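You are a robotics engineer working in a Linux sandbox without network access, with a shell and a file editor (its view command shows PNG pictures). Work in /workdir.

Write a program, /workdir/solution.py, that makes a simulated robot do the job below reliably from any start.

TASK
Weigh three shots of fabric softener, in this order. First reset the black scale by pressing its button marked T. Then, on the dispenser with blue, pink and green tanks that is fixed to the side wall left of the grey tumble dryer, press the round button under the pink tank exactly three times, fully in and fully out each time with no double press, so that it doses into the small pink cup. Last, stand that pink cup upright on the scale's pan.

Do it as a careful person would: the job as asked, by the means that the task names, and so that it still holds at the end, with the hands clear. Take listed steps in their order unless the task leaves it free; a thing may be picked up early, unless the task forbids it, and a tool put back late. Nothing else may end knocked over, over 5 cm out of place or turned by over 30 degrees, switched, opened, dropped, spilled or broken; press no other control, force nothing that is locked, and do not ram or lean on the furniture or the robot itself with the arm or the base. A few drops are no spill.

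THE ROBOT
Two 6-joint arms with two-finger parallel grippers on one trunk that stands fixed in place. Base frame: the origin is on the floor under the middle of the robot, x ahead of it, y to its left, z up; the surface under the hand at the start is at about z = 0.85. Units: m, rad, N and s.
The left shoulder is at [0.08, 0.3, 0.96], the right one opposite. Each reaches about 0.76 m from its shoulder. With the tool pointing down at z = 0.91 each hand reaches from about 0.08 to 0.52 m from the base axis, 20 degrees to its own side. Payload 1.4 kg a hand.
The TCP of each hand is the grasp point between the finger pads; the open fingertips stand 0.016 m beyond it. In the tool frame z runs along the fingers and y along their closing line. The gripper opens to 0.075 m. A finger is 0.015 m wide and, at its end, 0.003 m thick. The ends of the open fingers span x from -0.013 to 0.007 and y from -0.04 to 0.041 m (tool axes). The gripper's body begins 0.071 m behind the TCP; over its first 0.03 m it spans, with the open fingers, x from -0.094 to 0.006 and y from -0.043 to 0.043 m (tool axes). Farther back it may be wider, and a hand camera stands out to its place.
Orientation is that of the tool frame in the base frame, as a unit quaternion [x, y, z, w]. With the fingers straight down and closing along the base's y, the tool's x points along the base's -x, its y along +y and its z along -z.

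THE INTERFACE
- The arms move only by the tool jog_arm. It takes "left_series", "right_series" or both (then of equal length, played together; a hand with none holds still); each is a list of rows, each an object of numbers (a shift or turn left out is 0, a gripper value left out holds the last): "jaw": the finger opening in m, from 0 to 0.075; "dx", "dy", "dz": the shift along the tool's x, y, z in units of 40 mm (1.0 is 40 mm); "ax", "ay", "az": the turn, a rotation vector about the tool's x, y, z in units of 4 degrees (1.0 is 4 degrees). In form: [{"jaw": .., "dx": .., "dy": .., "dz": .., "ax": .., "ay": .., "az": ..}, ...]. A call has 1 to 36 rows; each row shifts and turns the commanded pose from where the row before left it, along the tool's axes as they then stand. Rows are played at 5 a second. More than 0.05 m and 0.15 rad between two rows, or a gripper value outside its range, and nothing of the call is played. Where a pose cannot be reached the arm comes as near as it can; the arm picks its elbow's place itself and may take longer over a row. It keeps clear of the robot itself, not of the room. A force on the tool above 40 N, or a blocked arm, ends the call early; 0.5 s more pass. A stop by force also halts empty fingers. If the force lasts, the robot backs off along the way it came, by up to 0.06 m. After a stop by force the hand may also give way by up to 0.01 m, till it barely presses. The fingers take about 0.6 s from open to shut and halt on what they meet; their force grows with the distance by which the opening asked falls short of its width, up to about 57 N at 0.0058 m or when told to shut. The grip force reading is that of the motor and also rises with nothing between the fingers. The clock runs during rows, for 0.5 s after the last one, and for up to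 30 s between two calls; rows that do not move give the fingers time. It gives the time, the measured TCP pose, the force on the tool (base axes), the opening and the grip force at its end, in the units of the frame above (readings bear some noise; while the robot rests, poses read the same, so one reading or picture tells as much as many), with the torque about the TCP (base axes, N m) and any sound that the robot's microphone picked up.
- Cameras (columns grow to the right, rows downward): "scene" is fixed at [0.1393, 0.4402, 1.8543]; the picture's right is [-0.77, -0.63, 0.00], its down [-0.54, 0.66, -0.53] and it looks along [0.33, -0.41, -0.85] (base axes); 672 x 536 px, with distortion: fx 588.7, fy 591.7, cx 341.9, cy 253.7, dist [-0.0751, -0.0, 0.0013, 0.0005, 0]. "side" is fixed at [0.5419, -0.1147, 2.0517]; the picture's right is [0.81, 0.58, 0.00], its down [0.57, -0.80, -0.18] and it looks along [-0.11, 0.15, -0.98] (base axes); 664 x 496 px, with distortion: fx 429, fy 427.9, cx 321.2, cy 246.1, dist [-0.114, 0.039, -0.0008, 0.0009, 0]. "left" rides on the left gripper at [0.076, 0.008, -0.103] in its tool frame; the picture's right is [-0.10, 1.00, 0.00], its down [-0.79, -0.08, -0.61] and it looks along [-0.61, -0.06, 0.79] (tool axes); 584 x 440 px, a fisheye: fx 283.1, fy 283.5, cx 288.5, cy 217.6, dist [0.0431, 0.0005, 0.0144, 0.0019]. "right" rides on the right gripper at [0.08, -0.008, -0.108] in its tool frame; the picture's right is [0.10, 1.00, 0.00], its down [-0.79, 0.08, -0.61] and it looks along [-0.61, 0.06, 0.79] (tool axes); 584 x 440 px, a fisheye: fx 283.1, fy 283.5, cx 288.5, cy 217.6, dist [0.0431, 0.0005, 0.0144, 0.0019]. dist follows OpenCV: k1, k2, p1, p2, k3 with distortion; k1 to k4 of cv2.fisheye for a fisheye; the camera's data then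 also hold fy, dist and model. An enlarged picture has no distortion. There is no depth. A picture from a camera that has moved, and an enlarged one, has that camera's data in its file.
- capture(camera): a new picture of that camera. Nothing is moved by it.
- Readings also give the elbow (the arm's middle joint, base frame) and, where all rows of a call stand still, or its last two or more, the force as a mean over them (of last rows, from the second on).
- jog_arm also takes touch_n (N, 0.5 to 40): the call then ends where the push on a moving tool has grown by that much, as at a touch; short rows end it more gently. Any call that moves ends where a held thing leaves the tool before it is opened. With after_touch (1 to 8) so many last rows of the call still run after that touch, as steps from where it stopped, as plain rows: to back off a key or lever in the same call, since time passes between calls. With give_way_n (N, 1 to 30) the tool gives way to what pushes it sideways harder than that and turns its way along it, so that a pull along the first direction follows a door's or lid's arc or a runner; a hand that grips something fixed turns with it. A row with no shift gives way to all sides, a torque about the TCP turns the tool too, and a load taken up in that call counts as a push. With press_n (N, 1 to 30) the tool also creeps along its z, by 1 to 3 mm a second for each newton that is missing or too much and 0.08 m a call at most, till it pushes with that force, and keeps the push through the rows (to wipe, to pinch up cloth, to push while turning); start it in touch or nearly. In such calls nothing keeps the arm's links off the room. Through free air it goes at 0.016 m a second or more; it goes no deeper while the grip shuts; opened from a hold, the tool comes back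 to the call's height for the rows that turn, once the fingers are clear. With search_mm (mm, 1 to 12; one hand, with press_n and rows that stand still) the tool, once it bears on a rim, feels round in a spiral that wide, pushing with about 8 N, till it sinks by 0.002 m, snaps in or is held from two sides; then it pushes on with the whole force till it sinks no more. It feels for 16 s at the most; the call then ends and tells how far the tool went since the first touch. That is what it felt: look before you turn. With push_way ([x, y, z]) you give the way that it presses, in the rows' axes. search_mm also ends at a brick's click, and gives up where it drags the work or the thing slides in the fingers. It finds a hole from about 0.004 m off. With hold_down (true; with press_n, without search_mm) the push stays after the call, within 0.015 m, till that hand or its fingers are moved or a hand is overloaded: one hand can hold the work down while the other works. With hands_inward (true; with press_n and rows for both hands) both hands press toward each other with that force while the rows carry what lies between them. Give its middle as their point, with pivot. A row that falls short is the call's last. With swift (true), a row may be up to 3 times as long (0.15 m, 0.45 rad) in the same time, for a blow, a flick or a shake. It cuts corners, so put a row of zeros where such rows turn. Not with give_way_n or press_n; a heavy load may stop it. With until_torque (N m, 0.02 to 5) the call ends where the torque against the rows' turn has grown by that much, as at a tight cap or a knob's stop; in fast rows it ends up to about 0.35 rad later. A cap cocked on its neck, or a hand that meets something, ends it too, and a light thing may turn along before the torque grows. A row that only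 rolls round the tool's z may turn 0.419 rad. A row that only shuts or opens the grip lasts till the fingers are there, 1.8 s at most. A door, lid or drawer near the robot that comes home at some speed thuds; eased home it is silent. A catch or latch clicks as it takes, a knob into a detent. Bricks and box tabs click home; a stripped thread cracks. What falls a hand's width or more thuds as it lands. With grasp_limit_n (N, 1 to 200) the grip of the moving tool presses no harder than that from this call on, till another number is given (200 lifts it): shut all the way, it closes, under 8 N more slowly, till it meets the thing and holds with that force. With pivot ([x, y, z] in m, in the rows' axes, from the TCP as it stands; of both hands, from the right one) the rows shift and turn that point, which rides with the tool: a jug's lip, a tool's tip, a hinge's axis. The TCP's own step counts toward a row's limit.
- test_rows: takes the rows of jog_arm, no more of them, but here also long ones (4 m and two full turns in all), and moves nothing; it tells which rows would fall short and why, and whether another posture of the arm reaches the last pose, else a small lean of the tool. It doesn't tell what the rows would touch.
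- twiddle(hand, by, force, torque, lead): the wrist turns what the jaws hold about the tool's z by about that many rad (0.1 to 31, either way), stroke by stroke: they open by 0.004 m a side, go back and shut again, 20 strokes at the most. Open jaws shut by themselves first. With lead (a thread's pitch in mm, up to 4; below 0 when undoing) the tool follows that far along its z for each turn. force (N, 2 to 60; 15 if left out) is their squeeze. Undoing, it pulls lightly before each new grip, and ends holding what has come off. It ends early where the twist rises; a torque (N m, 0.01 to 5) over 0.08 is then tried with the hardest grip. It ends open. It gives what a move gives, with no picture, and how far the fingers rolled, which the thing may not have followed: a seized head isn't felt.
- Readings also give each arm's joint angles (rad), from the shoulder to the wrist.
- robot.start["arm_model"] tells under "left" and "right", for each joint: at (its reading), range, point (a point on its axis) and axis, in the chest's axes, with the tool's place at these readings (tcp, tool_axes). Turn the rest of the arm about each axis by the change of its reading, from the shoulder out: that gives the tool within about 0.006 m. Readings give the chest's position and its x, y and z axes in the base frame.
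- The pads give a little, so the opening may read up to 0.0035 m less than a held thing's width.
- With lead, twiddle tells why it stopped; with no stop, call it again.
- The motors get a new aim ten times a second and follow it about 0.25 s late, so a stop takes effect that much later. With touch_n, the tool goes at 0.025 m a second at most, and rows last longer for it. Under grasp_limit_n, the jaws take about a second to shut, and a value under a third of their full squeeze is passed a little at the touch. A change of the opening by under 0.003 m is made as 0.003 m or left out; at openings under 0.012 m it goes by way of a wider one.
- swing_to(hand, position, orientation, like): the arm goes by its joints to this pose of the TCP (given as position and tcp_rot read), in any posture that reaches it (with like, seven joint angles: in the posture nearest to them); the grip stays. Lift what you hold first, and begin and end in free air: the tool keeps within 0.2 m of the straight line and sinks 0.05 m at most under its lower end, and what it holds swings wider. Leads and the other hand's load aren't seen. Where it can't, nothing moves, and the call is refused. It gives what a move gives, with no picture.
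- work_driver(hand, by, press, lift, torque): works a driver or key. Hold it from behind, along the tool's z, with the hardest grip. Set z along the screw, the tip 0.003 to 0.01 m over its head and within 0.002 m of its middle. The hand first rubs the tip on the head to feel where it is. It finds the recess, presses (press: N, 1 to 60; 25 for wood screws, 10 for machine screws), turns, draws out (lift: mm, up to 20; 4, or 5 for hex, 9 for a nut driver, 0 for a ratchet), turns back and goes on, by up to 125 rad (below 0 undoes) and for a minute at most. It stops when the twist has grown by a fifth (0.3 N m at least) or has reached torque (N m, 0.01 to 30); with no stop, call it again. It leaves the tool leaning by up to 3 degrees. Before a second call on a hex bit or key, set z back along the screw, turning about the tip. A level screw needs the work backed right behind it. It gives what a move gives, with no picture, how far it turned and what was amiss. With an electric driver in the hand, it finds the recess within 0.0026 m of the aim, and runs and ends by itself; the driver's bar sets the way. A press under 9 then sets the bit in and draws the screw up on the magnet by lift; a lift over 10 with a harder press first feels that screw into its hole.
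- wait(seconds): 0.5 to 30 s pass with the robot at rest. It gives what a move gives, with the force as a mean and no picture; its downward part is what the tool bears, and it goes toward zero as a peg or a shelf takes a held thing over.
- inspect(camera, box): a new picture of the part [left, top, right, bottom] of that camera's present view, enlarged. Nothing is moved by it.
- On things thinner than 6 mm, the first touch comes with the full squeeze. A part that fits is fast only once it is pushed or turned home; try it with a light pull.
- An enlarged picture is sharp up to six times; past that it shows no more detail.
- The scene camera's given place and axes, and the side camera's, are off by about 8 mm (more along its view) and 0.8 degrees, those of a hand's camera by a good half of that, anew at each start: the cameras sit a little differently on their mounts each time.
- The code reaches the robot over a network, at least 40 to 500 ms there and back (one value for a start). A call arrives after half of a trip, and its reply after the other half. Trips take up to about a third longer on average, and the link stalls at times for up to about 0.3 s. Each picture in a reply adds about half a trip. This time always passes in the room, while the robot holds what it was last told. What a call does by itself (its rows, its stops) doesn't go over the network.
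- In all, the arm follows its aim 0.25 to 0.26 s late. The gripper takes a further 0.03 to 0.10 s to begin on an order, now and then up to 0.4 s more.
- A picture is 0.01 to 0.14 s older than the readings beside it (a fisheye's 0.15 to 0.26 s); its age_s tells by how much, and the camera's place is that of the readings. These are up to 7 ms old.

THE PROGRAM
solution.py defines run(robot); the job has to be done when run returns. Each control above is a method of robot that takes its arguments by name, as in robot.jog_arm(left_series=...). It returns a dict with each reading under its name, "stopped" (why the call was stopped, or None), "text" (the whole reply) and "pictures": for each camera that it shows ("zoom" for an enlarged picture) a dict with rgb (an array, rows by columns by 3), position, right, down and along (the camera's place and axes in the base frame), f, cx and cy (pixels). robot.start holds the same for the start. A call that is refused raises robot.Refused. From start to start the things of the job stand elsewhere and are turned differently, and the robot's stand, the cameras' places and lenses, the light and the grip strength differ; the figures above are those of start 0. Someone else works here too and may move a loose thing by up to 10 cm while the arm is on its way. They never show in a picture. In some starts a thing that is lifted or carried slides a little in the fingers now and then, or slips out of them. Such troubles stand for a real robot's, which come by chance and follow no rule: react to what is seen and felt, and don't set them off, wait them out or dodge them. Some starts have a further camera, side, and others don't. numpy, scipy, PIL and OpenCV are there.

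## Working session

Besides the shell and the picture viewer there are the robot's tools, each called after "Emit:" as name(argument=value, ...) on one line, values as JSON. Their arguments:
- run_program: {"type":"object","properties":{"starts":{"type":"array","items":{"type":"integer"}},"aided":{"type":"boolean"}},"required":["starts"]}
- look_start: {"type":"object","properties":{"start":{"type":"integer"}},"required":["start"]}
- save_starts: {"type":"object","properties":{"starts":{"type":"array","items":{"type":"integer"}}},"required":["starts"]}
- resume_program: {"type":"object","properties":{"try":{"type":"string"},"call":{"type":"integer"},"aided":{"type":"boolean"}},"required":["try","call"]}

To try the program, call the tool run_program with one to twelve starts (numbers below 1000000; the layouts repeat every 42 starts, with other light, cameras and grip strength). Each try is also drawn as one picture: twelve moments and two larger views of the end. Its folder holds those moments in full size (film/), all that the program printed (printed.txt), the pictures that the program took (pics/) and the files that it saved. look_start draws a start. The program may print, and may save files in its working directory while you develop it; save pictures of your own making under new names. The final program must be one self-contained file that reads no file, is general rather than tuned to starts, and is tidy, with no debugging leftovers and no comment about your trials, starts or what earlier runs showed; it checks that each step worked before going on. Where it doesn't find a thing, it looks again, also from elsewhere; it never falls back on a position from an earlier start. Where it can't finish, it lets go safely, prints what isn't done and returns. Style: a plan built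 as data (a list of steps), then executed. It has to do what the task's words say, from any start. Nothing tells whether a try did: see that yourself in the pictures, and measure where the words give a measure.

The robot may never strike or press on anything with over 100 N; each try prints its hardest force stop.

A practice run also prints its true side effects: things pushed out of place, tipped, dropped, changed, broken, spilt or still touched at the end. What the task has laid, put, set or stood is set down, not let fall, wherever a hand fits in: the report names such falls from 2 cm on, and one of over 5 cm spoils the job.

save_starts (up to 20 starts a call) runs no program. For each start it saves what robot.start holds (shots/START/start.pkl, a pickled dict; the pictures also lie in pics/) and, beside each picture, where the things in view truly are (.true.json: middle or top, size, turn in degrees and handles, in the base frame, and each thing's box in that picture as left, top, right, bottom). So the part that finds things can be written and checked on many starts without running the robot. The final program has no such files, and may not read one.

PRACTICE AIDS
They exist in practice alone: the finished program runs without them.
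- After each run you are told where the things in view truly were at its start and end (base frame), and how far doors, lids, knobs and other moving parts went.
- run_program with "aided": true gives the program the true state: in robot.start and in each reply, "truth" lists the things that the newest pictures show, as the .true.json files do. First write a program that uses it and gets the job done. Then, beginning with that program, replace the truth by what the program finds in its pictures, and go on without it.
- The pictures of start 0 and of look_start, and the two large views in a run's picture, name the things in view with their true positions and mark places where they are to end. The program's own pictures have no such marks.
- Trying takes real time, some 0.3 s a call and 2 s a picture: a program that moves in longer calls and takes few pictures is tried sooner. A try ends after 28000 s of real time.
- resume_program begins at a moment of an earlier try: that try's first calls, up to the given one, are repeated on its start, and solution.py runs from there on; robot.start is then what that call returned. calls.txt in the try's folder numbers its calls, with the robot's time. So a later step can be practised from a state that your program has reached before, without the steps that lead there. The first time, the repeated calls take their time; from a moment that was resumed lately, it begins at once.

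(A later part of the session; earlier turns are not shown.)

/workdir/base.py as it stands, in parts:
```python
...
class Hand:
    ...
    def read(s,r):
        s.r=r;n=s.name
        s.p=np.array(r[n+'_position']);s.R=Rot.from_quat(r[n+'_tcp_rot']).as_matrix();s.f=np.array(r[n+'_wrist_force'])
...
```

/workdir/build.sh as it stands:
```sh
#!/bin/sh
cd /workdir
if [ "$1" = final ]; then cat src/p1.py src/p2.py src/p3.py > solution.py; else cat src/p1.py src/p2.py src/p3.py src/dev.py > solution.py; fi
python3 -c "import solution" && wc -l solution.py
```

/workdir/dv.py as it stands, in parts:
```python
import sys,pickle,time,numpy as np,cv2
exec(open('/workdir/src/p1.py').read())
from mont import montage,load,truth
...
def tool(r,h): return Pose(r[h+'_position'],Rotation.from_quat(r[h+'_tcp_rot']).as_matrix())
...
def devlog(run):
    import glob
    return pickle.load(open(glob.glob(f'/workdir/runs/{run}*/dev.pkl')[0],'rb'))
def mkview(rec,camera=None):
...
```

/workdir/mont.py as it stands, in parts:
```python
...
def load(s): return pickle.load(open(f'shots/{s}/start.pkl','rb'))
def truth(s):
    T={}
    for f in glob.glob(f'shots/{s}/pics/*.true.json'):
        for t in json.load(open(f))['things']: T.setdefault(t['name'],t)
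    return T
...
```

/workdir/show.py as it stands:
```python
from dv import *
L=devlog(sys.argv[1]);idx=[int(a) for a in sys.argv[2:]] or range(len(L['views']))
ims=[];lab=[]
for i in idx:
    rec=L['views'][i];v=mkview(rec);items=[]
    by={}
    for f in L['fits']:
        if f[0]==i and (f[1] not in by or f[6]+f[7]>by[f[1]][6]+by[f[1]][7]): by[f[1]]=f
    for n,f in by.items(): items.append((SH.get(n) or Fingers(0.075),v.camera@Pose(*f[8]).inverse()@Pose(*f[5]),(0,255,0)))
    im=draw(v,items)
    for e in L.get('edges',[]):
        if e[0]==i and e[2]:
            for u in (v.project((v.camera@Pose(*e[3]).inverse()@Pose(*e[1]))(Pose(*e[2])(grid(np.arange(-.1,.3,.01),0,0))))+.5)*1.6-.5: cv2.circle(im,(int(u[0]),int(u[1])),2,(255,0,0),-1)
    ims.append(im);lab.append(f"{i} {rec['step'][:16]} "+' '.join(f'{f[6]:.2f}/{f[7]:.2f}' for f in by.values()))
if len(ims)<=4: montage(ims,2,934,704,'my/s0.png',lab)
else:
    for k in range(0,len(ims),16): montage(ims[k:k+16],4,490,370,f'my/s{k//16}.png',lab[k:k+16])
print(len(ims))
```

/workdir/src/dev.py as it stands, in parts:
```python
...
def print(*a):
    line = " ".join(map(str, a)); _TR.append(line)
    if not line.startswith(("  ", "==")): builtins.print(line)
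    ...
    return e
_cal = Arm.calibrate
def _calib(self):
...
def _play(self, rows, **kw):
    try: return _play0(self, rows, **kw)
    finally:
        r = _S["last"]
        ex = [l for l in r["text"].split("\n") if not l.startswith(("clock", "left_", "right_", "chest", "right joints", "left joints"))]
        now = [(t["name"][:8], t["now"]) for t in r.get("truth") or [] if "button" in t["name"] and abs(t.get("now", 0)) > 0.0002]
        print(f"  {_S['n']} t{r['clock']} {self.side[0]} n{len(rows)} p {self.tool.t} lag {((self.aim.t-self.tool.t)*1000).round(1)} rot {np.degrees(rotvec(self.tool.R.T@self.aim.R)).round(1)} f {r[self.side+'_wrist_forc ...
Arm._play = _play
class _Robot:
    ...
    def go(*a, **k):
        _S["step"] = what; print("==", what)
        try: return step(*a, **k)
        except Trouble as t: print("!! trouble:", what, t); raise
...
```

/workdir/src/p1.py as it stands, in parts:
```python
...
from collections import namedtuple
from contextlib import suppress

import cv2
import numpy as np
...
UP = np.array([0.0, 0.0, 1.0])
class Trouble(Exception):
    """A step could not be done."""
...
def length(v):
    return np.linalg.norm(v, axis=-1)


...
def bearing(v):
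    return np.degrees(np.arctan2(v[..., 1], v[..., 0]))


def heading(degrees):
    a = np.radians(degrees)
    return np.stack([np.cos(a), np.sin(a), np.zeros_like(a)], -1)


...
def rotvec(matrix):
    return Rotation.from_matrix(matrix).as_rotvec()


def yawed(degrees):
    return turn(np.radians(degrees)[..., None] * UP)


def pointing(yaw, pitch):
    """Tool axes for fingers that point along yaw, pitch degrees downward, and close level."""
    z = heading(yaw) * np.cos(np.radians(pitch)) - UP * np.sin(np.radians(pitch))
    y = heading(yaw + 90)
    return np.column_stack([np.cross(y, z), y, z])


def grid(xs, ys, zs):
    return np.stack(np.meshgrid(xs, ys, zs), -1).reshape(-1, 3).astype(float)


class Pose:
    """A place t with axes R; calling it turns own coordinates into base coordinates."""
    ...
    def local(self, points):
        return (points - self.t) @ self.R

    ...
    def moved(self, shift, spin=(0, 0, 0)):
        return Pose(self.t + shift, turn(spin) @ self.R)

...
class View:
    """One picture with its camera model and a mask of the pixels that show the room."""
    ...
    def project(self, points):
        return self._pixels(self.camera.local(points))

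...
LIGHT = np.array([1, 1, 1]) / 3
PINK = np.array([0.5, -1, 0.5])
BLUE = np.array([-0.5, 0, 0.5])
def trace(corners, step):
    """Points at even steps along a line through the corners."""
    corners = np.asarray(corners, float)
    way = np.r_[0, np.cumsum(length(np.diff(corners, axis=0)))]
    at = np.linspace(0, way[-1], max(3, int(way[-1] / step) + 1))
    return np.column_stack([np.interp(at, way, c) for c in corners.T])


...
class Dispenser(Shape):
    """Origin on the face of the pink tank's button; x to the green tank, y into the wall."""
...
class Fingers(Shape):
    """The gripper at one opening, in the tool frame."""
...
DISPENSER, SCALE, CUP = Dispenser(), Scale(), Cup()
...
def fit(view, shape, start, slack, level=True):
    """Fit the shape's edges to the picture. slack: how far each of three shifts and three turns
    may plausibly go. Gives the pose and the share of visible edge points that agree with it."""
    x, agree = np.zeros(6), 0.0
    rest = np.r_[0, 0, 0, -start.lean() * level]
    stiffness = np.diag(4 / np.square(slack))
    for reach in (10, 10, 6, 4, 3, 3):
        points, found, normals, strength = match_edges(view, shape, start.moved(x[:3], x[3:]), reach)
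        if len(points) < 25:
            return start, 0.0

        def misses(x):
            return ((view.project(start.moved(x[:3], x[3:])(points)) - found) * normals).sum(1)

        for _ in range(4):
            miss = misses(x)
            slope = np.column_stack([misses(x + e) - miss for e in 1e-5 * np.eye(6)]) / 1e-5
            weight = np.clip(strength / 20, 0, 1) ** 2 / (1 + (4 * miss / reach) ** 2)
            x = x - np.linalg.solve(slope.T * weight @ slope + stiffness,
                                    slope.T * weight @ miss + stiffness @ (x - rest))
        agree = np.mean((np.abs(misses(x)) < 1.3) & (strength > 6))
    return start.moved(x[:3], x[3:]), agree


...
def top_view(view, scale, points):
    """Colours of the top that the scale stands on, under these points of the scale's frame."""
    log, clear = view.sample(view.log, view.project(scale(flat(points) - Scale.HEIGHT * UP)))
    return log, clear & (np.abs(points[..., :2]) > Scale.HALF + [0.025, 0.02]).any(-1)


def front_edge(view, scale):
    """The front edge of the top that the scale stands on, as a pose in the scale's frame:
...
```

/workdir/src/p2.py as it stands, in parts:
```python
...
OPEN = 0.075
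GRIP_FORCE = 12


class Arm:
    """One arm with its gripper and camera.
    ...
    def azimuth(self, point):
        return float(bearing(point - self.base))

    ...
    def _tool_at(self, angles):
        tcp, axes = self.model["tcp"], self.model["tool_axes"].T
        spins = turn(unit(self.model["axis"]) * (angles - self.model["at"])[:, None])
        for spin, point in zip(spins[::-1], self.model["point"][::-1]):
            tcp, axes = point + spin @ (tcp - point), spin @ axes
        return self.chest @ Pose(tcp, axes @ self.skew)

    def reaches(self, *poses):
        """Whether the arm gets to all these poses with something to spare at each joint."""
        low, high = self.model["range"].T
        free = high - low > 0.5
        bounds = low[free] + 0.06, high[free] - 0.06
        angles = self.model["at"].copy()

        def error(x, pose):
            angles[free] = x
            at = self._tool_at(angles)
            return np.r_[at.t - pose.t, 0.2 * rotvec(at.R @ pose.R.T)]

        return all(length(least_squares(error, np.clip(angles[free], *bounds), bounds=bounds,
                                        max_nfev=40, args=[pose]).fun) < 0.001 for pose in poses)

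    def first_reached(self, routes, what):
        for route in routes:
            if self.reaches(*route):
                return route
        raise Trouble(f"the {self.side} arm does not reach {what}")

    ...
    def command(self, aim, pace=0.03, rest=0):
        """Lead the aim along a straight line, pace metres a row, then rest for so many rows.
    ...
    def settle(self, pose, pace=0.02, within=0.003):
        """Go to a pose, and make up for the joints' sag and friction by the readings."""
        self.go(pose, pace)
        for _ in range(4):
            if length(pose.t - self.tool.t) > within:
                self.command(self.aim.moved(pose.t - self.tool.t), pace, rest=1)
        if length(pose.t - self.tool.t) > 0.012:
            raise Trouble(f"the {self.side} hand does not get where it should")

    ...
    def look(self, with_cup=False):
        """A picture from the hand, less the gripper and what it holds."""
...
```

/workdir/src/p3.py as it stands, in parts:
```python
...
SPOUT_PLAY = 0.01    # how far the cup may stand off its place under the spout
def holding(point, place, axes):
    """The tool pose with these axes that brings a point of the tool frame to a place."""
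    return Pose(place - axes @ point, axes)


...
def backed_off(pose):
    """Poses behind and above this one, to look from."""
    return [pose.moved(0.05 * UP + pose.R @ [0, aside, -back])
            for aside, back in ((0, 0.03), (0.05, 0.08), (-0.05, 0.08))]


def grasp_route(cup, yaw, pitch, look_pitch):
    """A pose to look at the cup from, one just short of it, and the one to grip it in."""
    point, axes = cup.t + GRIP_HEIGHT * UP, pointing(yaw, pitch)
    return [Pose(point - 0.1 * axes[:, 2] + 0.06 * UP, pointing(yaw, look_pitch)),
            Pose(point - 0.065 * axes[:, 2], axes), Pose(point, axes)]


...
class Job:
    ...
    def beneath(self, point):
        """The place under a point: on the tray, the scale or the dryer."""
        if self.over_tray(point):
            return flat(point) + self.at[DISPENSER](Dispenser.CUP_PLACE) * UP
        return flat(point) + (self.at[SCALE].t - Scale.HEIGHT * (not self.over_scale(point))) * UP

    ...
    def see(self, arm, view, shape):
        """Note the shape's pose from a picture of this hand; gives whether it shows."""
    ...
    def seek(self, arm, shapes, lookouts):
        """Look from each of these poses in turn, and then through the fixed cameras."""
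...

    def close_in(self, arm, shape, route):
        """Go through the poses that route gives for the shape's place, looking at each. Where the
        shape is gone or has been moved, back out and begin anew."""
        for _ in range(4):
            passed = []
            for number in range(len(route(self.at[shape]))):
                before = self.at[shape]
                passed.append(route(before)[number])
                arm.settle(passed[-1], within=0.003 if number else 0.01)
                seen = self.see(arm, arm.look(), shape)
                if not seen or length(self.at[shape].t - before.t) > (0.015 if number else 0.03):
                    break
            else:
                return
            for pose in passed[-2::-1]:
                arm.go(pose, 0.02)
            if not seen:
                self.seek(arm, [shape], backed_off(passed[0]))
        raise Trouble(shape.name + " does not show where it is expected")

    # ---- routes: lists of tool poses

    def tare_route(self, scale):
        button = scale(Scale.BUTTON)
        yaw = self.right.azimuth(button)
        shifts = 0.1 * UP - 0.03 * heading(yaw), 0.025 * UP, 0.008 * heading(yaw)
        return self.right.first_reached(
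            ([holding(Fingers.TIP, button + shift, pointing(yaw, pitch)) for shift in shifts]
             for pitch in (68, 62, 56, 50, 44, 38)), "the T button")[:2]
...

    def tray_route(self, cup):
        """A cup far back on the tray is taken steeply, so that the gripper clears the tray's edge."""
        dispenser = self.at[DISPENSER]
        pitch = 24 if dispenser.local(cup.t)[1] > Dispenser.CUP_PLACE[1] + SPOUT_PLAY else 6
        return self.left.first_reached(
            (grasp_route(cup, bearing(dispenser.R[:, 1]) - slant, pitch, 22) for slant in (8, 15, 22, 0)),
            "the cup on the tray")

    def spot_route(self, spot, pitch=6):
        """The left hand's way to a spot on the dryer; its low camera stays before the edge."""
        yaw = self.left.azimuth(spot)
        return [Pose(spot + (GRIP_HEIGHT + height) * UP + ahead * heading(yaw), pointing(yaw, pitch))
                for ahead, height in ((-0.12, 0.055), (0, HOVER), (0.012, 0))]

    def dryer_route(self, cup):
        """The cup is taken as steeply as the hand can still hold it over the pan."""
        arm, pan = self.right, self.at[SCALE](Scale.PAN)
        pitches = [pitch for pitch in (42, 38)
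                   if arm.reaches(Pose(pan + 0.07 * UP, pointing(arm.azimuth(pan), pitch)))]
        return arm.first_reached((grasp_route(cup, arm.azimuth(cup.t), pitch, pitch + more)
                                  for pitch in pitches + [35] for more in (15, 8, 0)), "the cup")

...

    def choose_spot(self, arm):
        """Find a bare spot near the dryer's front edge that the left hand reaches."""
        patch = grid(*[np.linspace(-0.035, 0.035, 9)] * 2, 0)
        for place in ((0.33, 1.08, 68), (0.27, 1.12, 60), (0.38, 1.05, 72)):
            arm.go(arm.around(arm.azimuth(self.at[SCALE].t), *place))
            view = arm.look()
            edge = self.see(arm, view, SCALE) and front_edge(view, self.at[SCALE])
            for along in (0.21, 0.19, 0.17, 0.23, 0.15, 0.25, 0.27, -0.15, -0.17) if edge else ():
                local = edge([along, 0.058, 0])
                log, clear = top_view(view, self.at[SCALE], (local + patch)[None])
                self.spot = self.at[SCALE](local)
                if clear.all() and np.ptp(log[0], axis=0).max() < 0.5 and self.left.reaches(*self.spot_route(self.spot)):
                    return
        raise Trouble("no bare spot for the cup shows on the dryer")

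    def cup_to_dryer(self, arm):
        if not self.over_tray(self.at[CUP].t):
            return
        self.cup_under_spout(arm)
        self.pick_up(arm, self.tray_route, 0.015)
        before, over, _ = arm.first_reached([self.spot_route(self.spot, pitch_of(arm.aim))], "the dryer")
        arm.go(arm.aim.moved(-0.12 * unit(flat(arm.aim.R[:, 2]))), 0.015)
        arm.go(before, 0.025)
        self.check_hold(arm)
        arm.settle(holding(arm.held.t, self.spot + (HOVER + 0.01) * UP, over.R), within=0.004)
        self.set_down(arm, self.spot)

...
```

```bash
cd /workdir && grep -v "^  [0-9]" runs/009_start31/trace.txt | cut -c1-150 | head -48; grep -n "hold" runs/009_start31/trace.txt | head -1
```

```text
== draw the right hand in
== find the scale
      calib right True 1.0 [0.3 1.  5.9]
      fit v1 the scale agree 1.00 like 0.99 t [ 0.566  -0.3231  0.8425] lean [-1.2  2.9] yaw -45.2 moved [-6. -2.  6.] err [ -7.  -5. -26.]
== reset the scale
      fit v2 the scale agree 1.00 like 0.99 t [ 0.5735 -0.3173  0.8613] lean [0.1 0. ] yaw -44.8 moved [-5.  0.  8.] err [ 0.  1. -7.]
      fit v3 the scale agree 1.00 like 0.97 t [ 0.5736 -0.3171  0.8621] lean [-0.  -0.1] yaw -44.9 moved [0. 0. 1.] err [ 1.  1. -6.]
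      push True clicks 1 tip [ 1.2  0.7 -1.9] depth 1.9 force 11 skew [-0.8 -2.8  0.9]
== draw the left hand in
== find the dispenser
      calib left True 0.9716981132075472 [3.6 7.5 5.1]
      fit v5 the dispenser agree 0.77 like 0.85 t [0.4921 0.227  1.1427] lean [-0.9  4.6] yaw 43.9 moved [ 2. -8.  4.] err [  7.  -4. -29.]
== face the dispenser
      fit v6 the dispenser agree 0.50 like 0.87 t [0.4949 0.2314 1.168 ] lean [0.5 1. ] yaw 48.8 moved [ 0.  4. 11.] err [10.  0. -4.]
      fit v6 the dispenser agree 0.81 like 0.87 t [0.4963 0.2402 1.1684] lean [ 3.8 -0.3] yaw 44.4 moved [-4.  6. -6.] err [11.  9. -4.]
== have the cup under the pink tank for shot 1
      fit v7 the dispenser agree 0.80 like 0.42 t [0.4924 0.2357 1.1633] lean [0.1 0.4] yaw 45.2 moved [-3.  0.  2.] err [ 7.  5. -9.]
      fit v7 the pink cup agree 0.90 like 0.97 t [0.5077 0.2518 0.9927] lean [-0.  -0.7] yaw 90.0 moved [-4.  1.  3.] err [ 7.  6. -7.]
      spout off [-0.4  0.3  1. ] True
== aim at the button for shot 1
      fit v8 the dispenser agree 0.82 like 0.89 t [0.4982 0.2321 1.1606] lean [-0.4 -0.2] yaw 43.7 moved [ 6. -4. -3.] err [ 13.   1. -11.]
== press the button for shot 1
      push True clicks 1 tip [ 4.   3.6 -1. ] depth 5.4 force 14 skew [ 0.4 -2.7 -1.2]
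== have the cup under the pink tank for shot 2
      fit v9 the dispenser agree 0.83 like 0.36 t [0.4923 0.2333 1.1638] lean [0.3 0.3] yaw 44.7 moved [-6.  1.  3.] err [ 7.  2. -8.]
      fit v9 the pink cup agree 0.90 like 0.97 t [0.5081 0.2498 0.9929] lean [ 0.2 -0.7] yaw 90.0 moved [ 1. -2.  0.] err [ 7.  4. -7.]
      spout off [-0.4  0.4  1. ] True
== aim at the button for shot 2
      fit v10 the dispenser agree 0.80 like 0.89 t [0.4982 0.2322 1.161 ] lean [-0.3 -0.3] yaw 43.9 moved [ 6. -1. -3.] err [ 13.   1. -11.]
== press the button for shot 2
      push True clicks 1 tip [ 3.9  3.8 -3.1] depth 5.4 force 18 skew [ 0.6 -2.6 -1.2]
== have the cup under the pink tank for shot 3
      fit v11 the dispenser agree 0.82 like 0.42 t [0.4923 0.2334 1.1636] lean [0.2 0.3] yaw 44.6 moved [-6.  1.  3.] err [ 7.  2. -8.]
      fit v11 the pink cup agree 0.89 like 0.97 t [0.5085 0.2501 0.9927] lean [-0.  -0.6] yaw 90.0 moved [ 1.  0. -0.] err [ 7.  4. -7.]
      spout off [-0.3  1.1  0.9] True
== aim at the button for shot 3
      fit v12 the dispenser agree 0.79 like 0.89 t [0.4984 0.232  1.1609] lean [-0.3 -0.3] yaw 43.6 moved [ 6. -2. -3.] err [ 13.   1. -11.]
== press the button for shot 3
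      push True clicks 1 tip [ 4.2  3.1 -2.6] depth 5.1 force 14 skew [ 0.7 -2.6 -1.2]
== choose a spot on the dryer
      fit v13 the scale agree 1.00 like 0.98 t [ 0.5733 -0.3191  0.8599] lean [-0.2  0.2] yaw -45.1 moved [-0. -2. -2.] err [ 0. -1. -8.]
      edge (array([-0.0027, -0.154 , -0.018 ]), np.float64(-1.0))
== make way for the left hand
== stand the cup on the dryer
      fit v14 the dispenser agree 0.82 like 0.41 t [0.4922 0.233  1.1635] lean [0.3 0.3] yaw 44.5 moved [-6.  1.  3.] err [ 7.  2. -8.]
      fit v14 the pink cup agree 0.88 like 0.97 t [0.5083 0.2494 0.9927] lean [-0.  -0.6] yaw 90.0 moved [ 0. -1. -0.] err [ 7.  3. -7.]
      spout off [-0.3  0.7  1.1] True
      fit v15 the dispenser agree 0.78 like 0.36 t [0.4921 0.2333 1.1639] lean [-0.  0.] yaw 44.5 moved [ 0. -0.  0.] err [ 7.  2. -8.]
128:      hold [44.1 -0.   5.7] change [ 1.4 -0.   1.7] lean [0.2 0.5]
```

```bash
cd /workdir && sed -n 121,152p runs/009_start31/trace.txt | cut -c1-150; python3 - <<'E'
from dv import *
s=load(15); print(np.array(s['arm_model']['right']['range']).T)
for run in ('008_start15','009_start15','009_start31'):
    L=devlog(run); print(run)
    for n,(name,st,kw,r) in enumerate(L['calls'][:19]):
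        if name=='jog_arm' and n in(6,8,11,15): print(n+1,r['right_position'],r['right_joint angles'])
L=devlog('009_start31')
for n,(name,st,kw,r) in enumerate(L['calls'][:125]):
    if name=='jog_arm' and n>98 and n%3==0: print(n+1,r['left_position'],r['left_joint angles'],[t['centre'] for t in r['truth'] if t['name']=='softener cup'])
E
```

```text
  88 t131.9 l n2 p [0.5128 0.2464 1.033 ] lag [ 2.7 -0.5 -0.2] rot [ 0.4 -0.3 -0.2] f [-4.2, 1.4, -0.6] gap 0.0745  
  89 t134.2 l n1 p [0.5137 0.2456 1.0334] lag [ 1.8  0.3 -0.6] rot [-0.  -0.3 -0.2] f [-2.6, 0.3, 0.7] gap 0.0572  
  90 t135.6 l n3 p [0.5123 0.2465 1.0383] lag [-0.6  0.6  9.3] rot [ 0.1 -1.  -1.3] f [0.0, -0.7, -2.1] gap 0.0572  
  91 t137.0 l n2 p [0.5125 0.247  1.0507] lag [-1.4  0.7  6.2] rot [-0.1 -0.6 -0.8] f [2.9, -3.0, 0.1] gap 0.0572  
  92 t139.7 l n9 p [0.4147 0.177  1.0555] lag [-0.1 -0.8  1.4] rot [-0.5 -0.6 -0.3] f [-1.1, 6.1, -2.3] gap 0.0572  
  93 t143.2 l n13 p [ 0.5177 -0.0688  0.9387] lag [ 4.  -1.3  0.8] rot [ 0.3 -1.3  0.4] f [-3.8, 2.3, 0.6] gap 0.0572  
      fit v17 the pink cup agree 1.00 like 0.97 t [ 0.5176 -0.0691  0.8943] lean [0.2 0.5] yaw 15.1 moved [ 1. -1. -2.] err [  9.   2. -14.]
      hold [44.1 -0.   5.7] change [ 1.4 -0.   1.7] lean [0.2 0.5]
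  95 t146.3 l n8 p [ 0.6122 -0.1456  0.9198] lag [ 2.3  1.1 -2.9] rot [ 0.2 -0.1  0.4] f [-8.5, 5.6, 0.8] gap 0.0572  
  96 t147.3 l n1 p [ 0.614  -0.1461  0.9168] lag [ 1.9  2.2 -3.9] rot [ 0.1 -0.1  0.5] f [-5.3, 4.5, 0.7] gap 0.0572  
  97 t148.4 l n1 p [ 0.6147 -0.1449  0.9126] lag [ 1.6  1.9 -3.7] rot [ 0.2 -0.4  0.5] f [-3.5, 2.1, 1.4] gap 0.0572  
  98 t149.4 l n1 p [ 0.6149 -0.1446  0.9056] lag [ 1.5  1.8 -0.7] rot [ 0.3 -0.9  0.4] f [-4.4, 2.7, 0.8] gap 0.0572  
  99 t150.5 l n1 p [ 0.6153 -0.1451  0.9056] lag [ 1.3  2.3 -4.7] rot [ 0.3 -0.5  0.5] f [1.6, -1.4, 1.7] gap 0.0572  
  100 t151.6 l n1 p [ 0.6157 -0.1454  0.9056] lag [ 0.8  2.9 -8.7] rot [ 0.2 -0.1  0.4] f [-0.4, -0.6, 1.3] gap 0.0572  
  101 t152.7 l n1 p [ 0.6155 -0.1452  0.9018] lag [ 0.6  3.2 -8.9] rot [ 0.2 -0.1  0.4] f [-0.2, -0.2, 1.4] gap 0.0572  
  102 t153.8 l n1 p [ 0.6158 -0.1444  0.8976] lag [-0.1  2.8 -8.7] rot [ 0.1 -0.1  0.5] f [2.8, -3.3, 1.4] gap 0.0572  
  103 t154.9 l n1 p [ 0.6154 -0.1438  0.8939] lag [-0.2  2.3 -9. ] rot [ 0.2 -0.1  0.4] f [3.2, -3.4, 1.9] gap 0.0572  
  104 t156.0 l n1 p [ 0.615  -0.1441  0.8898] lag [ 0.2  2.6 -8.9] rot [ 0.1 -0.1  0.5] f [0.3, -1.8, 1.8] gap 0.0572  
  105 t157.1 l n1 p [ 0.6154 -0.1437  0.8849] lag [-0.2  2.2 -8. ] rot [ 0.2 -0.1  0.4] f [-3.4, 1.1, 2.3] gap 0.0572  
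  106 t158.1 l n1 p [ 0.6147 -0.1432  0.8768] lag [ 0.5  1.7 -3.9] rot [ 0.3 -0.6  0.5] f [-2.5, 2.1, 2.4] gap 0.0572  
  107 t159.3 l n1 p [ 0.6148 -0.1434  0.8715] lag [ 0.4  1.9 -2.6] rot [ 0.2 -0.7  0.5] f [-4.4, 3.5, 3.9] gap 0.0572  
  108 t160.4 l n1 p [ 0.6156 -0.1434  0.8712] lag [-0.4  1.9 -6.3] rot [ 0.2 -0.3  0.5] f [-1.0, 0.7, 2.2] gap 0.0572  
  109 t161.4 l n1 p [ 0.6153 -0.1433  0.8651] lag [-0.1  1.8 -4.2] rot [ 0.3 -0.5  0.5] f [-1.3, 1.2, 0.9] gap 0.0572  
  110 t162.5 l n1 p [ 0.6155 -0.1432  0.8643] lag [-0.3  1.7 -7.4] rot [0.2 0.  0.4] f [0.8, -0.8, 0.2] gap 0.0572  
  111 t163.6 l n1 p [ 0.6145 -0.1443  0.8609] lag [ 0.7  2.8 -8. ] rot [ 0.3 -0.   0.3] f [-0.6, 0.7, 3.3] gap 0.0572  
  112 t164.7 l n1 p [ 0.6149 -0.1425  0.8589] lag [  0.3   1.  -10. ] rot [0.2 0.3 0.3] f [0.4, -1.7, 2.3] gap 0.0572  
  113 t165.8 l n1 p [ 0.615  -0.1413  0.8526] lag [ 0.2 -0.2 -7.7] rot [ 0.5 -0.1  0.2] f [-2.3, 0.0, 2.5] gap 0.0572  
!! trouble: stand the cup on the dryer nothing bears the cup
  114 t167.1 l n2 p [ 0.615  -0.1413  0.8525] lag [ 0.2 -0.2 -7.6] rot [ 0.5 -0.1  0.2] f [-2.8, 0.4, 1.7] gap 0.0572  
  115 t169.0 l n5 p [ 0.6149 -0.1423  0.9012] lag [-0.4 -2.2 15.7] rot [ 0.4 -1.5  0.2] f [0.1, -1.1, -2.3] gap 0.0572  
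  116 t171.5 l n8 p [ 0.5233 -0.0671  0.9302] lag [-1.6 -3.   9.3] rot [ 0.3 -1.7  0.2] f [3.5, -2.3, -1.9] gap 0.0572  
  117 t175.6 l n16 p [0.415  0.1744 1.0585] lag [-0.4  1.8 -1.6] rot [-0.5 -0.3 -0. ] f [-0.7, 3.9, -1.8] gap 0.0572  
[[-2.5831 -1.5359  0.      0.0349 -1.5359  0.0349 -2.0595]
 [ 3.0194  2.0595  0.      3.0543  1.5359  3.1067  2.0595]]
008_start15
7 [0.5497, -0.0964, 1.0118] [0.396, 0.689, 0.0, 0.836, 1.012, 1.578, 0.003]
9 [0.5806, -0.0985, 0.9159] [0.37, 0.927, 0.0, 0.766, 0.949, 1.573, 0.003]
12 [0.585, -0.1059, 0.9139] [0.354, 0.935, 0.0, 0.759, 0.946, 1.571, -0.005]
16 [0.5859, -0.108, 0.8952] [0.351, 0.937, 0.0, 0.829, 0.883, 1.569, -0.009]
009_start15
7 [0.5372, -0.1195, 1.0035] [0.372, 0.808, 0.0, 0.611, 1.267, 1.6, -0.01]
9 [0.5843, -0.1074, 0.9378] [0.353, 0.969, 0.0, 0.6, 1.075, 1.571, -0.012]
12 [0.5856, -0.1092, 0.9206] [0.349, 1.004, 0.0, 0.595, 1.072, 1.571, -0.014]
16 [0.5854, -0.1086, 0.9082] [0.351, 0.902, 0.0, 0.848, 0.874, 1.573, -0.01]
009_start31
7 [0.4448, -0.2978, 0.9729] [0.012, 0.29, 0.0, 1.517, 1.002, 1.585, -0.007]
9 [0.4734, -0.299, 0.9109] [0.009, 0.415, 0.0, 1.592, 0.791, 1.583, -0.007]
12 [0.4734, -0.2962, 0.903] [0.016, 0.422, 0.0, 1.614, 0.761, 1.585, -0.005]
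16 [0.474, -0.2958, 0.8864] [0.016, 0.442, 0.0, 1.656, 0.702, 1.585, -0.003]
100 [0.6157, -0.1454, 0.9056] [0.682, 1.065, 0.0, 1.164, -0.503, 1.595, -0.017] [[0.607, -0.149, 0.904]]
103 [0.6154, -0.1438, 0.8939] [0.681, 1.082, 0.0, 1.178, -0.538, 1.593, -0.017] [[0.606, -0.148, 0.892]]
106 [0.6147, -0.1432, 0.8768] [0.681, 1.114, 0.0, 1.18, -0.56, 1.593, -0.017] [[0.606, -0.147, 0.876]]
109 [0.6153, -0.1433, 0.8651] [0.681, 1.141, 0.0, 1.18, -0.59, 1.595, -0.019] [[0.606, -0.147, 0.864]]
112 [0.6149, -0.1425, 0.8589] [0.681, 1.155, 0.0, 1.189, -0.625, 1.595, -0.021] [[0.607, -0.146, 0.858]]
115 [0.6149, -0.1423, 0.9012] [0.681, 1.059, 0.0, 1.166, -0.476, 1.597, -0.023] [[0.607, -0.144, 0.899]]
118 [0.5093, 0.2487, 1.0447] [0.428, 0.115, 0.0, 2.032, -0.241, 2.632, 0.253] [[0.498, 0.247, 1.041]]
121 [0.5117, 0.2474, 1.0384] [0.428, 0.131, 0.0, 2.049, -0.291, 2.632, 0.251] [[0.501, 0.246, 1.035]]
124 [0.513, 0.2475, 1.0332] [0.428, 0.143, 0.0, 2.073, -0.353, 2.634, 0.246] [[0.502, 0.246, 1.03]]
```

```bash
cd /workdir && cat > k3.py <<'E'
from dv import *
exec(open('src/p2.py').read())
class Rb: pass
def ik(a,pose):
    low,high=a.model['range'].T; free=high-low>.5; ang=a.model['at'].copy(); b=low[free]+.06,high[free]-.06
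    def err(x):
        ang[free]=x; at=a._tool_at(ang); return np.r_[at.t-pose.t,.2*rotvec(at.R@pose.R.T)]
    r=least_squares(err,np.clip(ang[free],*b),bounds=b,max_nfev=60)
    return round(float(r.x[2]),2) if length(r.fun)<.001 else 0
for s in (0,15,19,21,31):
    rb=Rb();rb.start=load(s);T=truth(s)
    L=Arm(rb,'left');R=Arm(rb,'right')
    pan=np.array(T['powder scale pan']['top']);t=np.array(T['powder scale tare button']['handles'][0]);V=heading(45.);U=heading(-45.)
    print('start',s)
    for p in (6,0):
        o={}
        for v in (0.15,0.17,0.19,0.21):
            st=pan-U*0.115-V*v;st[2]=0.892;a=L.azimuth(st); o[v]=ik(L,Pose(st,pointing(a,p)))
        print('  stage',p,o)
    a=R.azimuth(t); print('  T',{p:[ik(R,Pose(t+sh-pointing(a,p)@Fingers.TIP,pointing(a,p))) for sh in (.1*UP-.03*heading(a),.025*UP)] for p in (68,62,56,50,44)})
    a=R.azimuth(pan); print('  pan',{p:[ik(R,Pose(pan+.062*UP-k*heading(a),pointing(a,p))) for k in (0,.02,.04)] for p in (42,38,35,30)})
E
python3 k3.py; python3 show.py 009_start31 13
```

```text
start 0
  stage 6 {0.15: 1.19, 0.17: 1.16, 0.19: 1.12, 0.21: 1.08}
  stage 0 {0.15: 1.24, 0.17: 1.2, 0.19: 1.17, 0.21: 1.13}
  T {68: [1.07, 1.17], 62: [1.29, 1.38], 56: [1.48, 1.57], 50: [1.65, 1.73], 44: [1.8, 1.88]}
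  pan {42: [1.2, 1.34, 1.47], 38: [1.32, 1.46, 1.58], 35: [1.41, 1.53, 1.65], 30: [1.53, 1.65, 1.76]}
start 15
  stage 6 {0.15: 1.62, 0.17: 1.61, 0.19: 1.6, 0.21: 1.59}
  stage 0 {0.15: 1.65, 0.17: 1.64, 0.19: 1.63, 0.21: 1.62}
  T {68: [0, 0.33], 62: [0.8, 0.9], 56: [1.1, 1.17], 50: [1.33, 1.38], 44: [1.52, 1.56]}
  pan {42: [0.63, 0.91, 1.1], 38: [0.87, 1.08, 1.24], 35: [1.0, 1.18, 1.33], 30: [1.18, 1.33, 1.47]}
start 19
  stage 6 {0.15: 1.24, 0.17: 1.22, 0.19: 1.2, 0.21: 1.17}
  stage 0 {0.15: 1.29, 0.17: 1.27, 0.19: 1.24, 0.21: 1.22}
  T {68: [0.64, 0.77], 62: [0.99, 1.08], 56: [1.24, 1.31], 50: [1.44, 1.5], 44: [1.61, 1.67]}
  pan {42: [0.82, 1.03, 1.2], 38: [1.0, 1.18, 1.33], 35: [1.12, 1.28, 1.42], 30: [1.27, 1.41, 1.54]}
start 21
  stage 6 {0.15: 1.09, 0.17: 1.04, 0.19: 0.99, 0.21: 0.92}
  stage 0 {0.15: 1.14, 0.17: 1.09, 0.19: 1.04, 0.21: 0.98}
  T {68: [1.35, 1.45], 62: [1.52, 1.62], 56: [1.68, 1.78], 50: [1.83, 1.92], 44: [1.97, 2.06]}
  pan {42: [1.45, 1.57, 1.68], 38: [1.56, 1.67, 1.78], 35: [1.63, 1.74, 1.84], 30: [1.74, 1.85, 1.95]}
start 31
  stage 6 {0.15: 0.96, 0.17: 0.89, 0.19: 0.8, 0.21: 0.68}
  stage 0 {0.15: 1.02, 0.17: 0.95, 0.19: 0.87, 0.21: 0.77}
  T {68: [1.54, 1.65], 62: [1.69, 1.8], 56: [1.83, 1.95], 50: [1.97, 2.08], 44: [2.1, 2.21]}
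  pan {42: [1.65, 1.76, 1.86], 38: [1.75, 1.85, 1.95], 35: [1.82, 1.92, 2.01], 30: [1.92, 2.01, 2.1]}
1
```

View /workdir/my/s0.png

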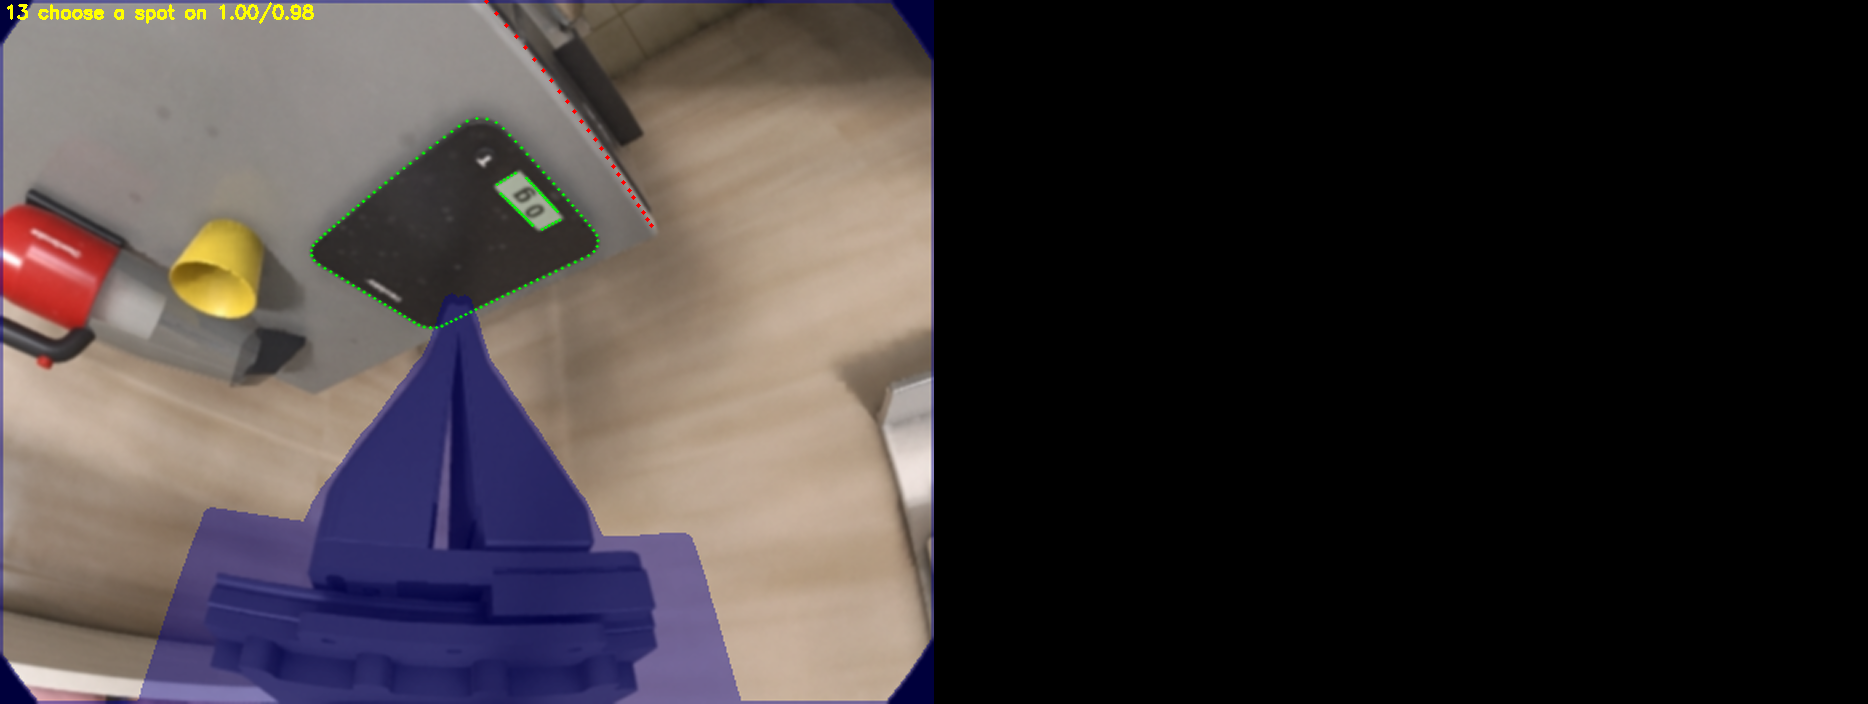

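```bash
cd /workdir && python3 - <<'E'
def sub(s,a,b,new):
    i=s.index(a); j=s.index(b,i); return s[:i]+new+s[j:]
def rep(s,a,b):
    assert s.count(a)==1,(a,s.count(a)); return s.replace(a,b)
s=open('src/p2.py').read()
s=rep(s,'GRIP_FORCE = 12\n','''GRIP_FORCE = 12
ELBOW = 3
EASY_BEND, LEAST_BEND = 0.85, 0.55  # of the elbow; a straighter arm is unsteady
''')
s=rep(s,'''    def reaches(self, *poses):
''','''    def reaches(self, *poses, bend=LEAST_BEND):
''')
s=rep(s,'''        low, high = self.model["range"].T
        free = high - low > 0.5
        bounds = low[free] + 0.06, high[free] - 0.06
''','''        low, high = (self.model["range"] + [0.07, -0.07]).T
        low[ELBOW] = bend
        free = high > low
        bounds = low[free], high[free]
''')
s=rep(s,'''        for route in routes:
            if self.reaches(*route):
                return route
''','''        for bend, route in product((EASY_BEND, LEAST_BEND), routes):
            if self.reaches(*route, bend=bend):
                return route
''')
s=sub(s,'''        for _ in range(4):
            if length(pose.t - self.tool.t) > within''','''        if length(pose.t - self.tool.t) > 0.012''','''        gain, last = 0.8, np.zeros(3)
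        for _ in range(5):
            miss = pose.t - self.tool.t
            if length(miss) < within:
                return
            gain, last = gain / 2 if miss @ last < 0 else gain, miss
            self.command(self.aim.moved(gain * miss), pace, rest=1)
''')
open('src/p2.py','w').write(s)

s=open('src/p1.py').read()
s=rep(s,'from contextlib import suppress\n','from contextlib import suppress\nfrom itertools import product\n')
s+='''

def bare_spots(view, scale):
    """Places near the front edge of the scale's top where nothing but that top shows."""
    edge = front_edge(view, scale)
    if not edge:
        return []
    log, clear = top_view(view, scale, edge(grid(np.arange(0, 0.2, 0.005), [0.015, 0.03, 0.045], 0))[None])
    colour, spots = np.median(log[clear], axis=0), []
    patch = grid(*[np.linspace(-0.035, 0.035, 9)] * 2, 0)
    for along in (0.19, 0.17, 0.21, 0.15, 0.23, 0.25, -0.15, -0.17):
        spot = edge([along, 0.058, 0])
        (log,), clear = top_view(view, scale, (spot + patch)[None])
        if clear.all() and np.ptp(log @ LIGHT) < 0.5 and np.abs((log - colour) @ np.c_[PINK, BLUE]).max() < 0.06:
            spots.append(scale(spot))
    return spots
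'''
open('src/p1.py','w').write(s)

s=open('src/p3.py').read()
s=sub(s,'''    def close_in(self''','''    # ---- routes''','''    def close_in(self, arm, shape, route):
        """Go through the poses that route gives for the shape's place, and at each look till the
        place is confirmed. Where the shape is gone or has been moved, back out and begin anew."""
        passed = []
        for _ in range(12):
            before = self.at[shape]
            poses = route(before)
            pace, play = (0.012, 0.008) if passed else (0.02, 0.03)
            arm.settle(poses[len(passed)], pace, play / 3)
            seen = self.see(arm, arm.look(), shape)
            shift = length(self.at[shape].t - before.t)
            if not seen or shift > 0.04:
                while passed:
                    arm.go(passed.pop(), 0.02)
            elif shift < play:
                passed.append(arm.aim)
            if not seen:
                self.seek(arm, [shape], backed_off(arm.aim))
            if len(passed) == len(poses):
                return
        raise Trouble(shape.name + " does not show where it is expected")

''')
s=sub(s,'''    def tray_route(self''','''    def spot_route''','''    def tray_route(self, cup):
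        """A cup far back on the tray is taken level and short, to keep the hand off the buttons."""
        dispenser = self.at[DISPENSER]
        way, too_deep = dispenser.R[:, 1], dispenser.local(cup.t)[1] - Dispenser.CUP_PLACE[1] - SPOUT_PLAY
        cup, pitch = cup.moved(-np.clip(too_deep, 0, 0.009) * way), 1 if too_deep > 0 else 6
        return self.left.first_reached(
            (grasp_route(cup, bearing(way) - slant, pitch, 22) for slant in (5, 12, 20)), "the cup on the tray")

''')
s=rep(s,'''                   if arm.reaches(Pose(pan + 0.07 * UP, pointing(arm.azimuth(pan), pitch)))]''','''                   if arm.reaches(Pose(pan + 0.06 * UP, pointing(arm.azimuth(pan), pitch)), bend=EASY_BEND)]''')
s=sub(s,'''    def choose_spot(self''','''    def cup_to_dryer''','''    def choose_spot(self, arm):
        """Find a bare spot near the dryer's front edge that the left hand reaches."""
        beside = self.at[SCALE]([0.12, -0.05, 0])
        yaw = arm.azimuth(beside)
        lookouts = [holding(arm.mount.t, beside - back * heading(yaw) + height * UP, pointing(yaw, pitch))
                    for back, height, pitch in ((0.2, 0.27, 72), (0.24, 0.27, 62), (0.16, 0.24, 75))]
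        for pose in filter(arm.reaches, lookouts):
            arm.go(pose)
            view = arm.look()
            if self.see(arm, view, SCALE) and (spots := bare_spots(view, self.at[SCALE])):
                with suppress(Trouble):
                    route = self.left.first_reached(map(self.spot_route, spots), "a spot")
                    self.spot = self.beneath(route[1].t)
                    return
        raise Trouble("no bare spot for the cup shows on the dryer")

''')
open('src/p3.py','w').write(s)
d=open('src/dev.py').read()
d=d.replace('_cal = Arm.calibrate','''_bs = bare_spots
def bare_spots(view, scale):
    r = _bs(view, scale); print("      spots", [round(float(scale.local(p)[0]), 2) for p in r]); return r
_cal = Arm.calibrate''')
d=d.replace('''gap {self.gap}"''','''gap {self.gap} el {r[self.side+'_joint angles'][3]}"''')
open('src/dev.py','w').write(d)
E
./build.sh && cat > k4.py <<'E'
from dv import *
exec(open('src/p2.py').read())
class Rb: pass
for s in (0,15,19,21,31):
    rb=Rb();rb.start=load(s);T=truth(s);R=Arm(rb,'right')
    sc=Pose(np.array(T['powder scale']['centre'])+.009*UP,yawed(np.array(-135.)))
    beside=sc([.12,-.05,0]);yaw=R.azimuth(beside);o=[]
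    for b,h,p in ((0.2, 0.27, 72), (0.24, 0.27, 62), (0.16, 0.24, 75)):
        ax=pointing(yaw,p);P=Pose(beside-b*heading(yaw)+h*UP-ax@R.mount.t,ax)
        v=View(rb.start['pictures']['right'],P@R.mount)
        o.append((R.reaches(P),v.project(sc([[.245,-.13,-.018],[-.085,.11,0]])).round().tolist()))
    print(s,o)
for run in ('007_start2','008_start3','008_start15','008_start31','008_start21','009_start31'):
    L=devlog(run);i,sc=L['edges'][0][:2];v=mkview(L['views'][i],L['edges'][0][3] if len(L['edges'][0])>3 else None);sc=fit(v,SCALE,Pose(*sc),SCALE.slack)[0]
    print(run,[round(float(sc.local(p)[0]),2) for p in bare_spots(v,sc)])
E
python3 k4.py
```

```text
1160 solution.py
0 [(True, [[259.0, -14.0], [286.0, 237.0]]), (True, [[261.0, -28.0], [288.0, 198.0]]), (True, [[256.0, -39.0], [287.0, 255.0]])]
15 [(False, [[292.0, -14.0], [257.0, 235.0]]), (True, [[294.0, -28.0], [261.0, 196.0]]), (False, [[295.0, -40.0], [254.0, 253.0]])]
19 [(False, [[270.0, -15.0], [277.0, 237.0]]), (True, [[272.0, -29.0], [279.0, 197.0]]), (False, [[269.0, -40.0], [276.0, 255.0]])]
21 [(True, [[247.0, -12.0], [298.0, 236.0]]), (True, [[249.0, -26.0], [300.0, 197.0]]), (True, [[241.0, -36.0], [300.0, 254.0]])]
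31 [(True, [[232.0, -6.0], [311.0, 236.0]]), (True, [[234.0, -21.0], [311.0, 198.0]]), (True, [[224.0, -30.0], [314.0, 254.0]])]
007_start2 [0.19, 0.17, 0.21, 0.15]
008_start3 [0.19, 0.17, 0.21, 0.15]
008_start15 [0.19, 0.17, 0.21, 0.15, 0.23, 0.25]
008_start31 []
008_start21 [0.15]
009_start31 []
```

```bash
cd /workdir && sed -i 's/((0.2, 0.27, 72), (0.24, 0.27, 62), (0.16, 0.24, 75))/((0.26, 0.24, 72), (0.29, 0.24, 62), (0.22, 0.2, 76))/' k4.py src/p3.py && python3 k4.py | head -5 && ./build.sh && cat > summ.py <<'E'
import sys,glob,re,pickle,numpy as np
for d in sorted(glob.glob(f'/workdir/runs/{sys.argv[1]}_*'),key=lambda p:int(p.split('start')[-1])):
    T=open(d+'/trace.txt').read().split('\n'); L=pickle.load(open(d+'/dev.pkl','rb'))
    print(d.split('/')[-1],len(L['calls']),'calls', [l[:90] for l in T if l.startswith(('Done','Stopped','Trace'))][0][:60])
    g=lambda k:[re.sub(r'\s+',' ',l.strip()[len(k):]).strip() for l in T if l.strip().startswith(k)]
    print('   calib',g('calib'),'spots',g('spots'))
    print('   push',[re.sub(r' skew.*','',x).replace('clicks ','').replace('depth','d').replace('force','F') for x in g('push')])
    print('   hold',[re.sub(r'.*change ','',x) for x in g('hold')],'pan',g('pan off')[-1:],'spout',max([float(np.hypot(*list(map(float,re.findall(r'-?\d+\.\d*',x)))[:2])) for x in g('spout off')]+[0]).__round__(1))
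    best={}
    for f in L['fits']:
        if f[1]!='fingers' and (f[:2] not in best or f[6]+f[7]>sum(best[f[:2]])): best[f[:2]]=f[6:8]
    loc={(l[0],l[1]) for l in L['locs']}
    print('   min',{n[4:]:[round(float(min(v[k] for q,v in best.items() if q[1]==n and (k==0 or q in loc))),2) for k in (0,1)] for n in {q[1] for q in best}},'elbow',min(min(c[3][s+'_joint angles'][3] for s in('left','right')) for c in L['calls'] if 'left_position' in c[3]))
    for l in T:
        if l.startswith('!!') or 'NOT FOUND' in l: print('  ',l.strip()[:200])
E
```

```text
0 [(True, [[253.0, 56.0], [283.0, 265.0]]), (True, [[256.0, 32.0], [286.0, 221.0]]), (True, [[246.0, 50.0], [283.0, 295.0]])]
15 [(True, [[285.0, 56.0], [256.0, 263.0]]), (True, [[287.0, 32.0], [260.0, 220.0]]), (True, [[286.0, 49.0], [253.0, 294.0]])]
19 [(True, [[264.0, 55.0], [274.0, 264.0]]), (True, [[267.0, 31.0], [277.0, 221.0]]), (True, [[259.0, 49.0], [273.0, 295.0]])]
21 [(True, [[241.0, 58.0], [295.0, 264.0]]), (True, [[245.0, 33.0], [296.0, 221.0]]), (True, [[231.0, 53.0], [295.0, 295.0]])]
31 [(True, [[227.0, 62.0], [306.0, 265.0]]), (True, [[231.0, 38.0], [308.0, 221.0]]), (True, [[214.0, 59.0], [308.0, 295.0]])]
1160 solution.py
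```

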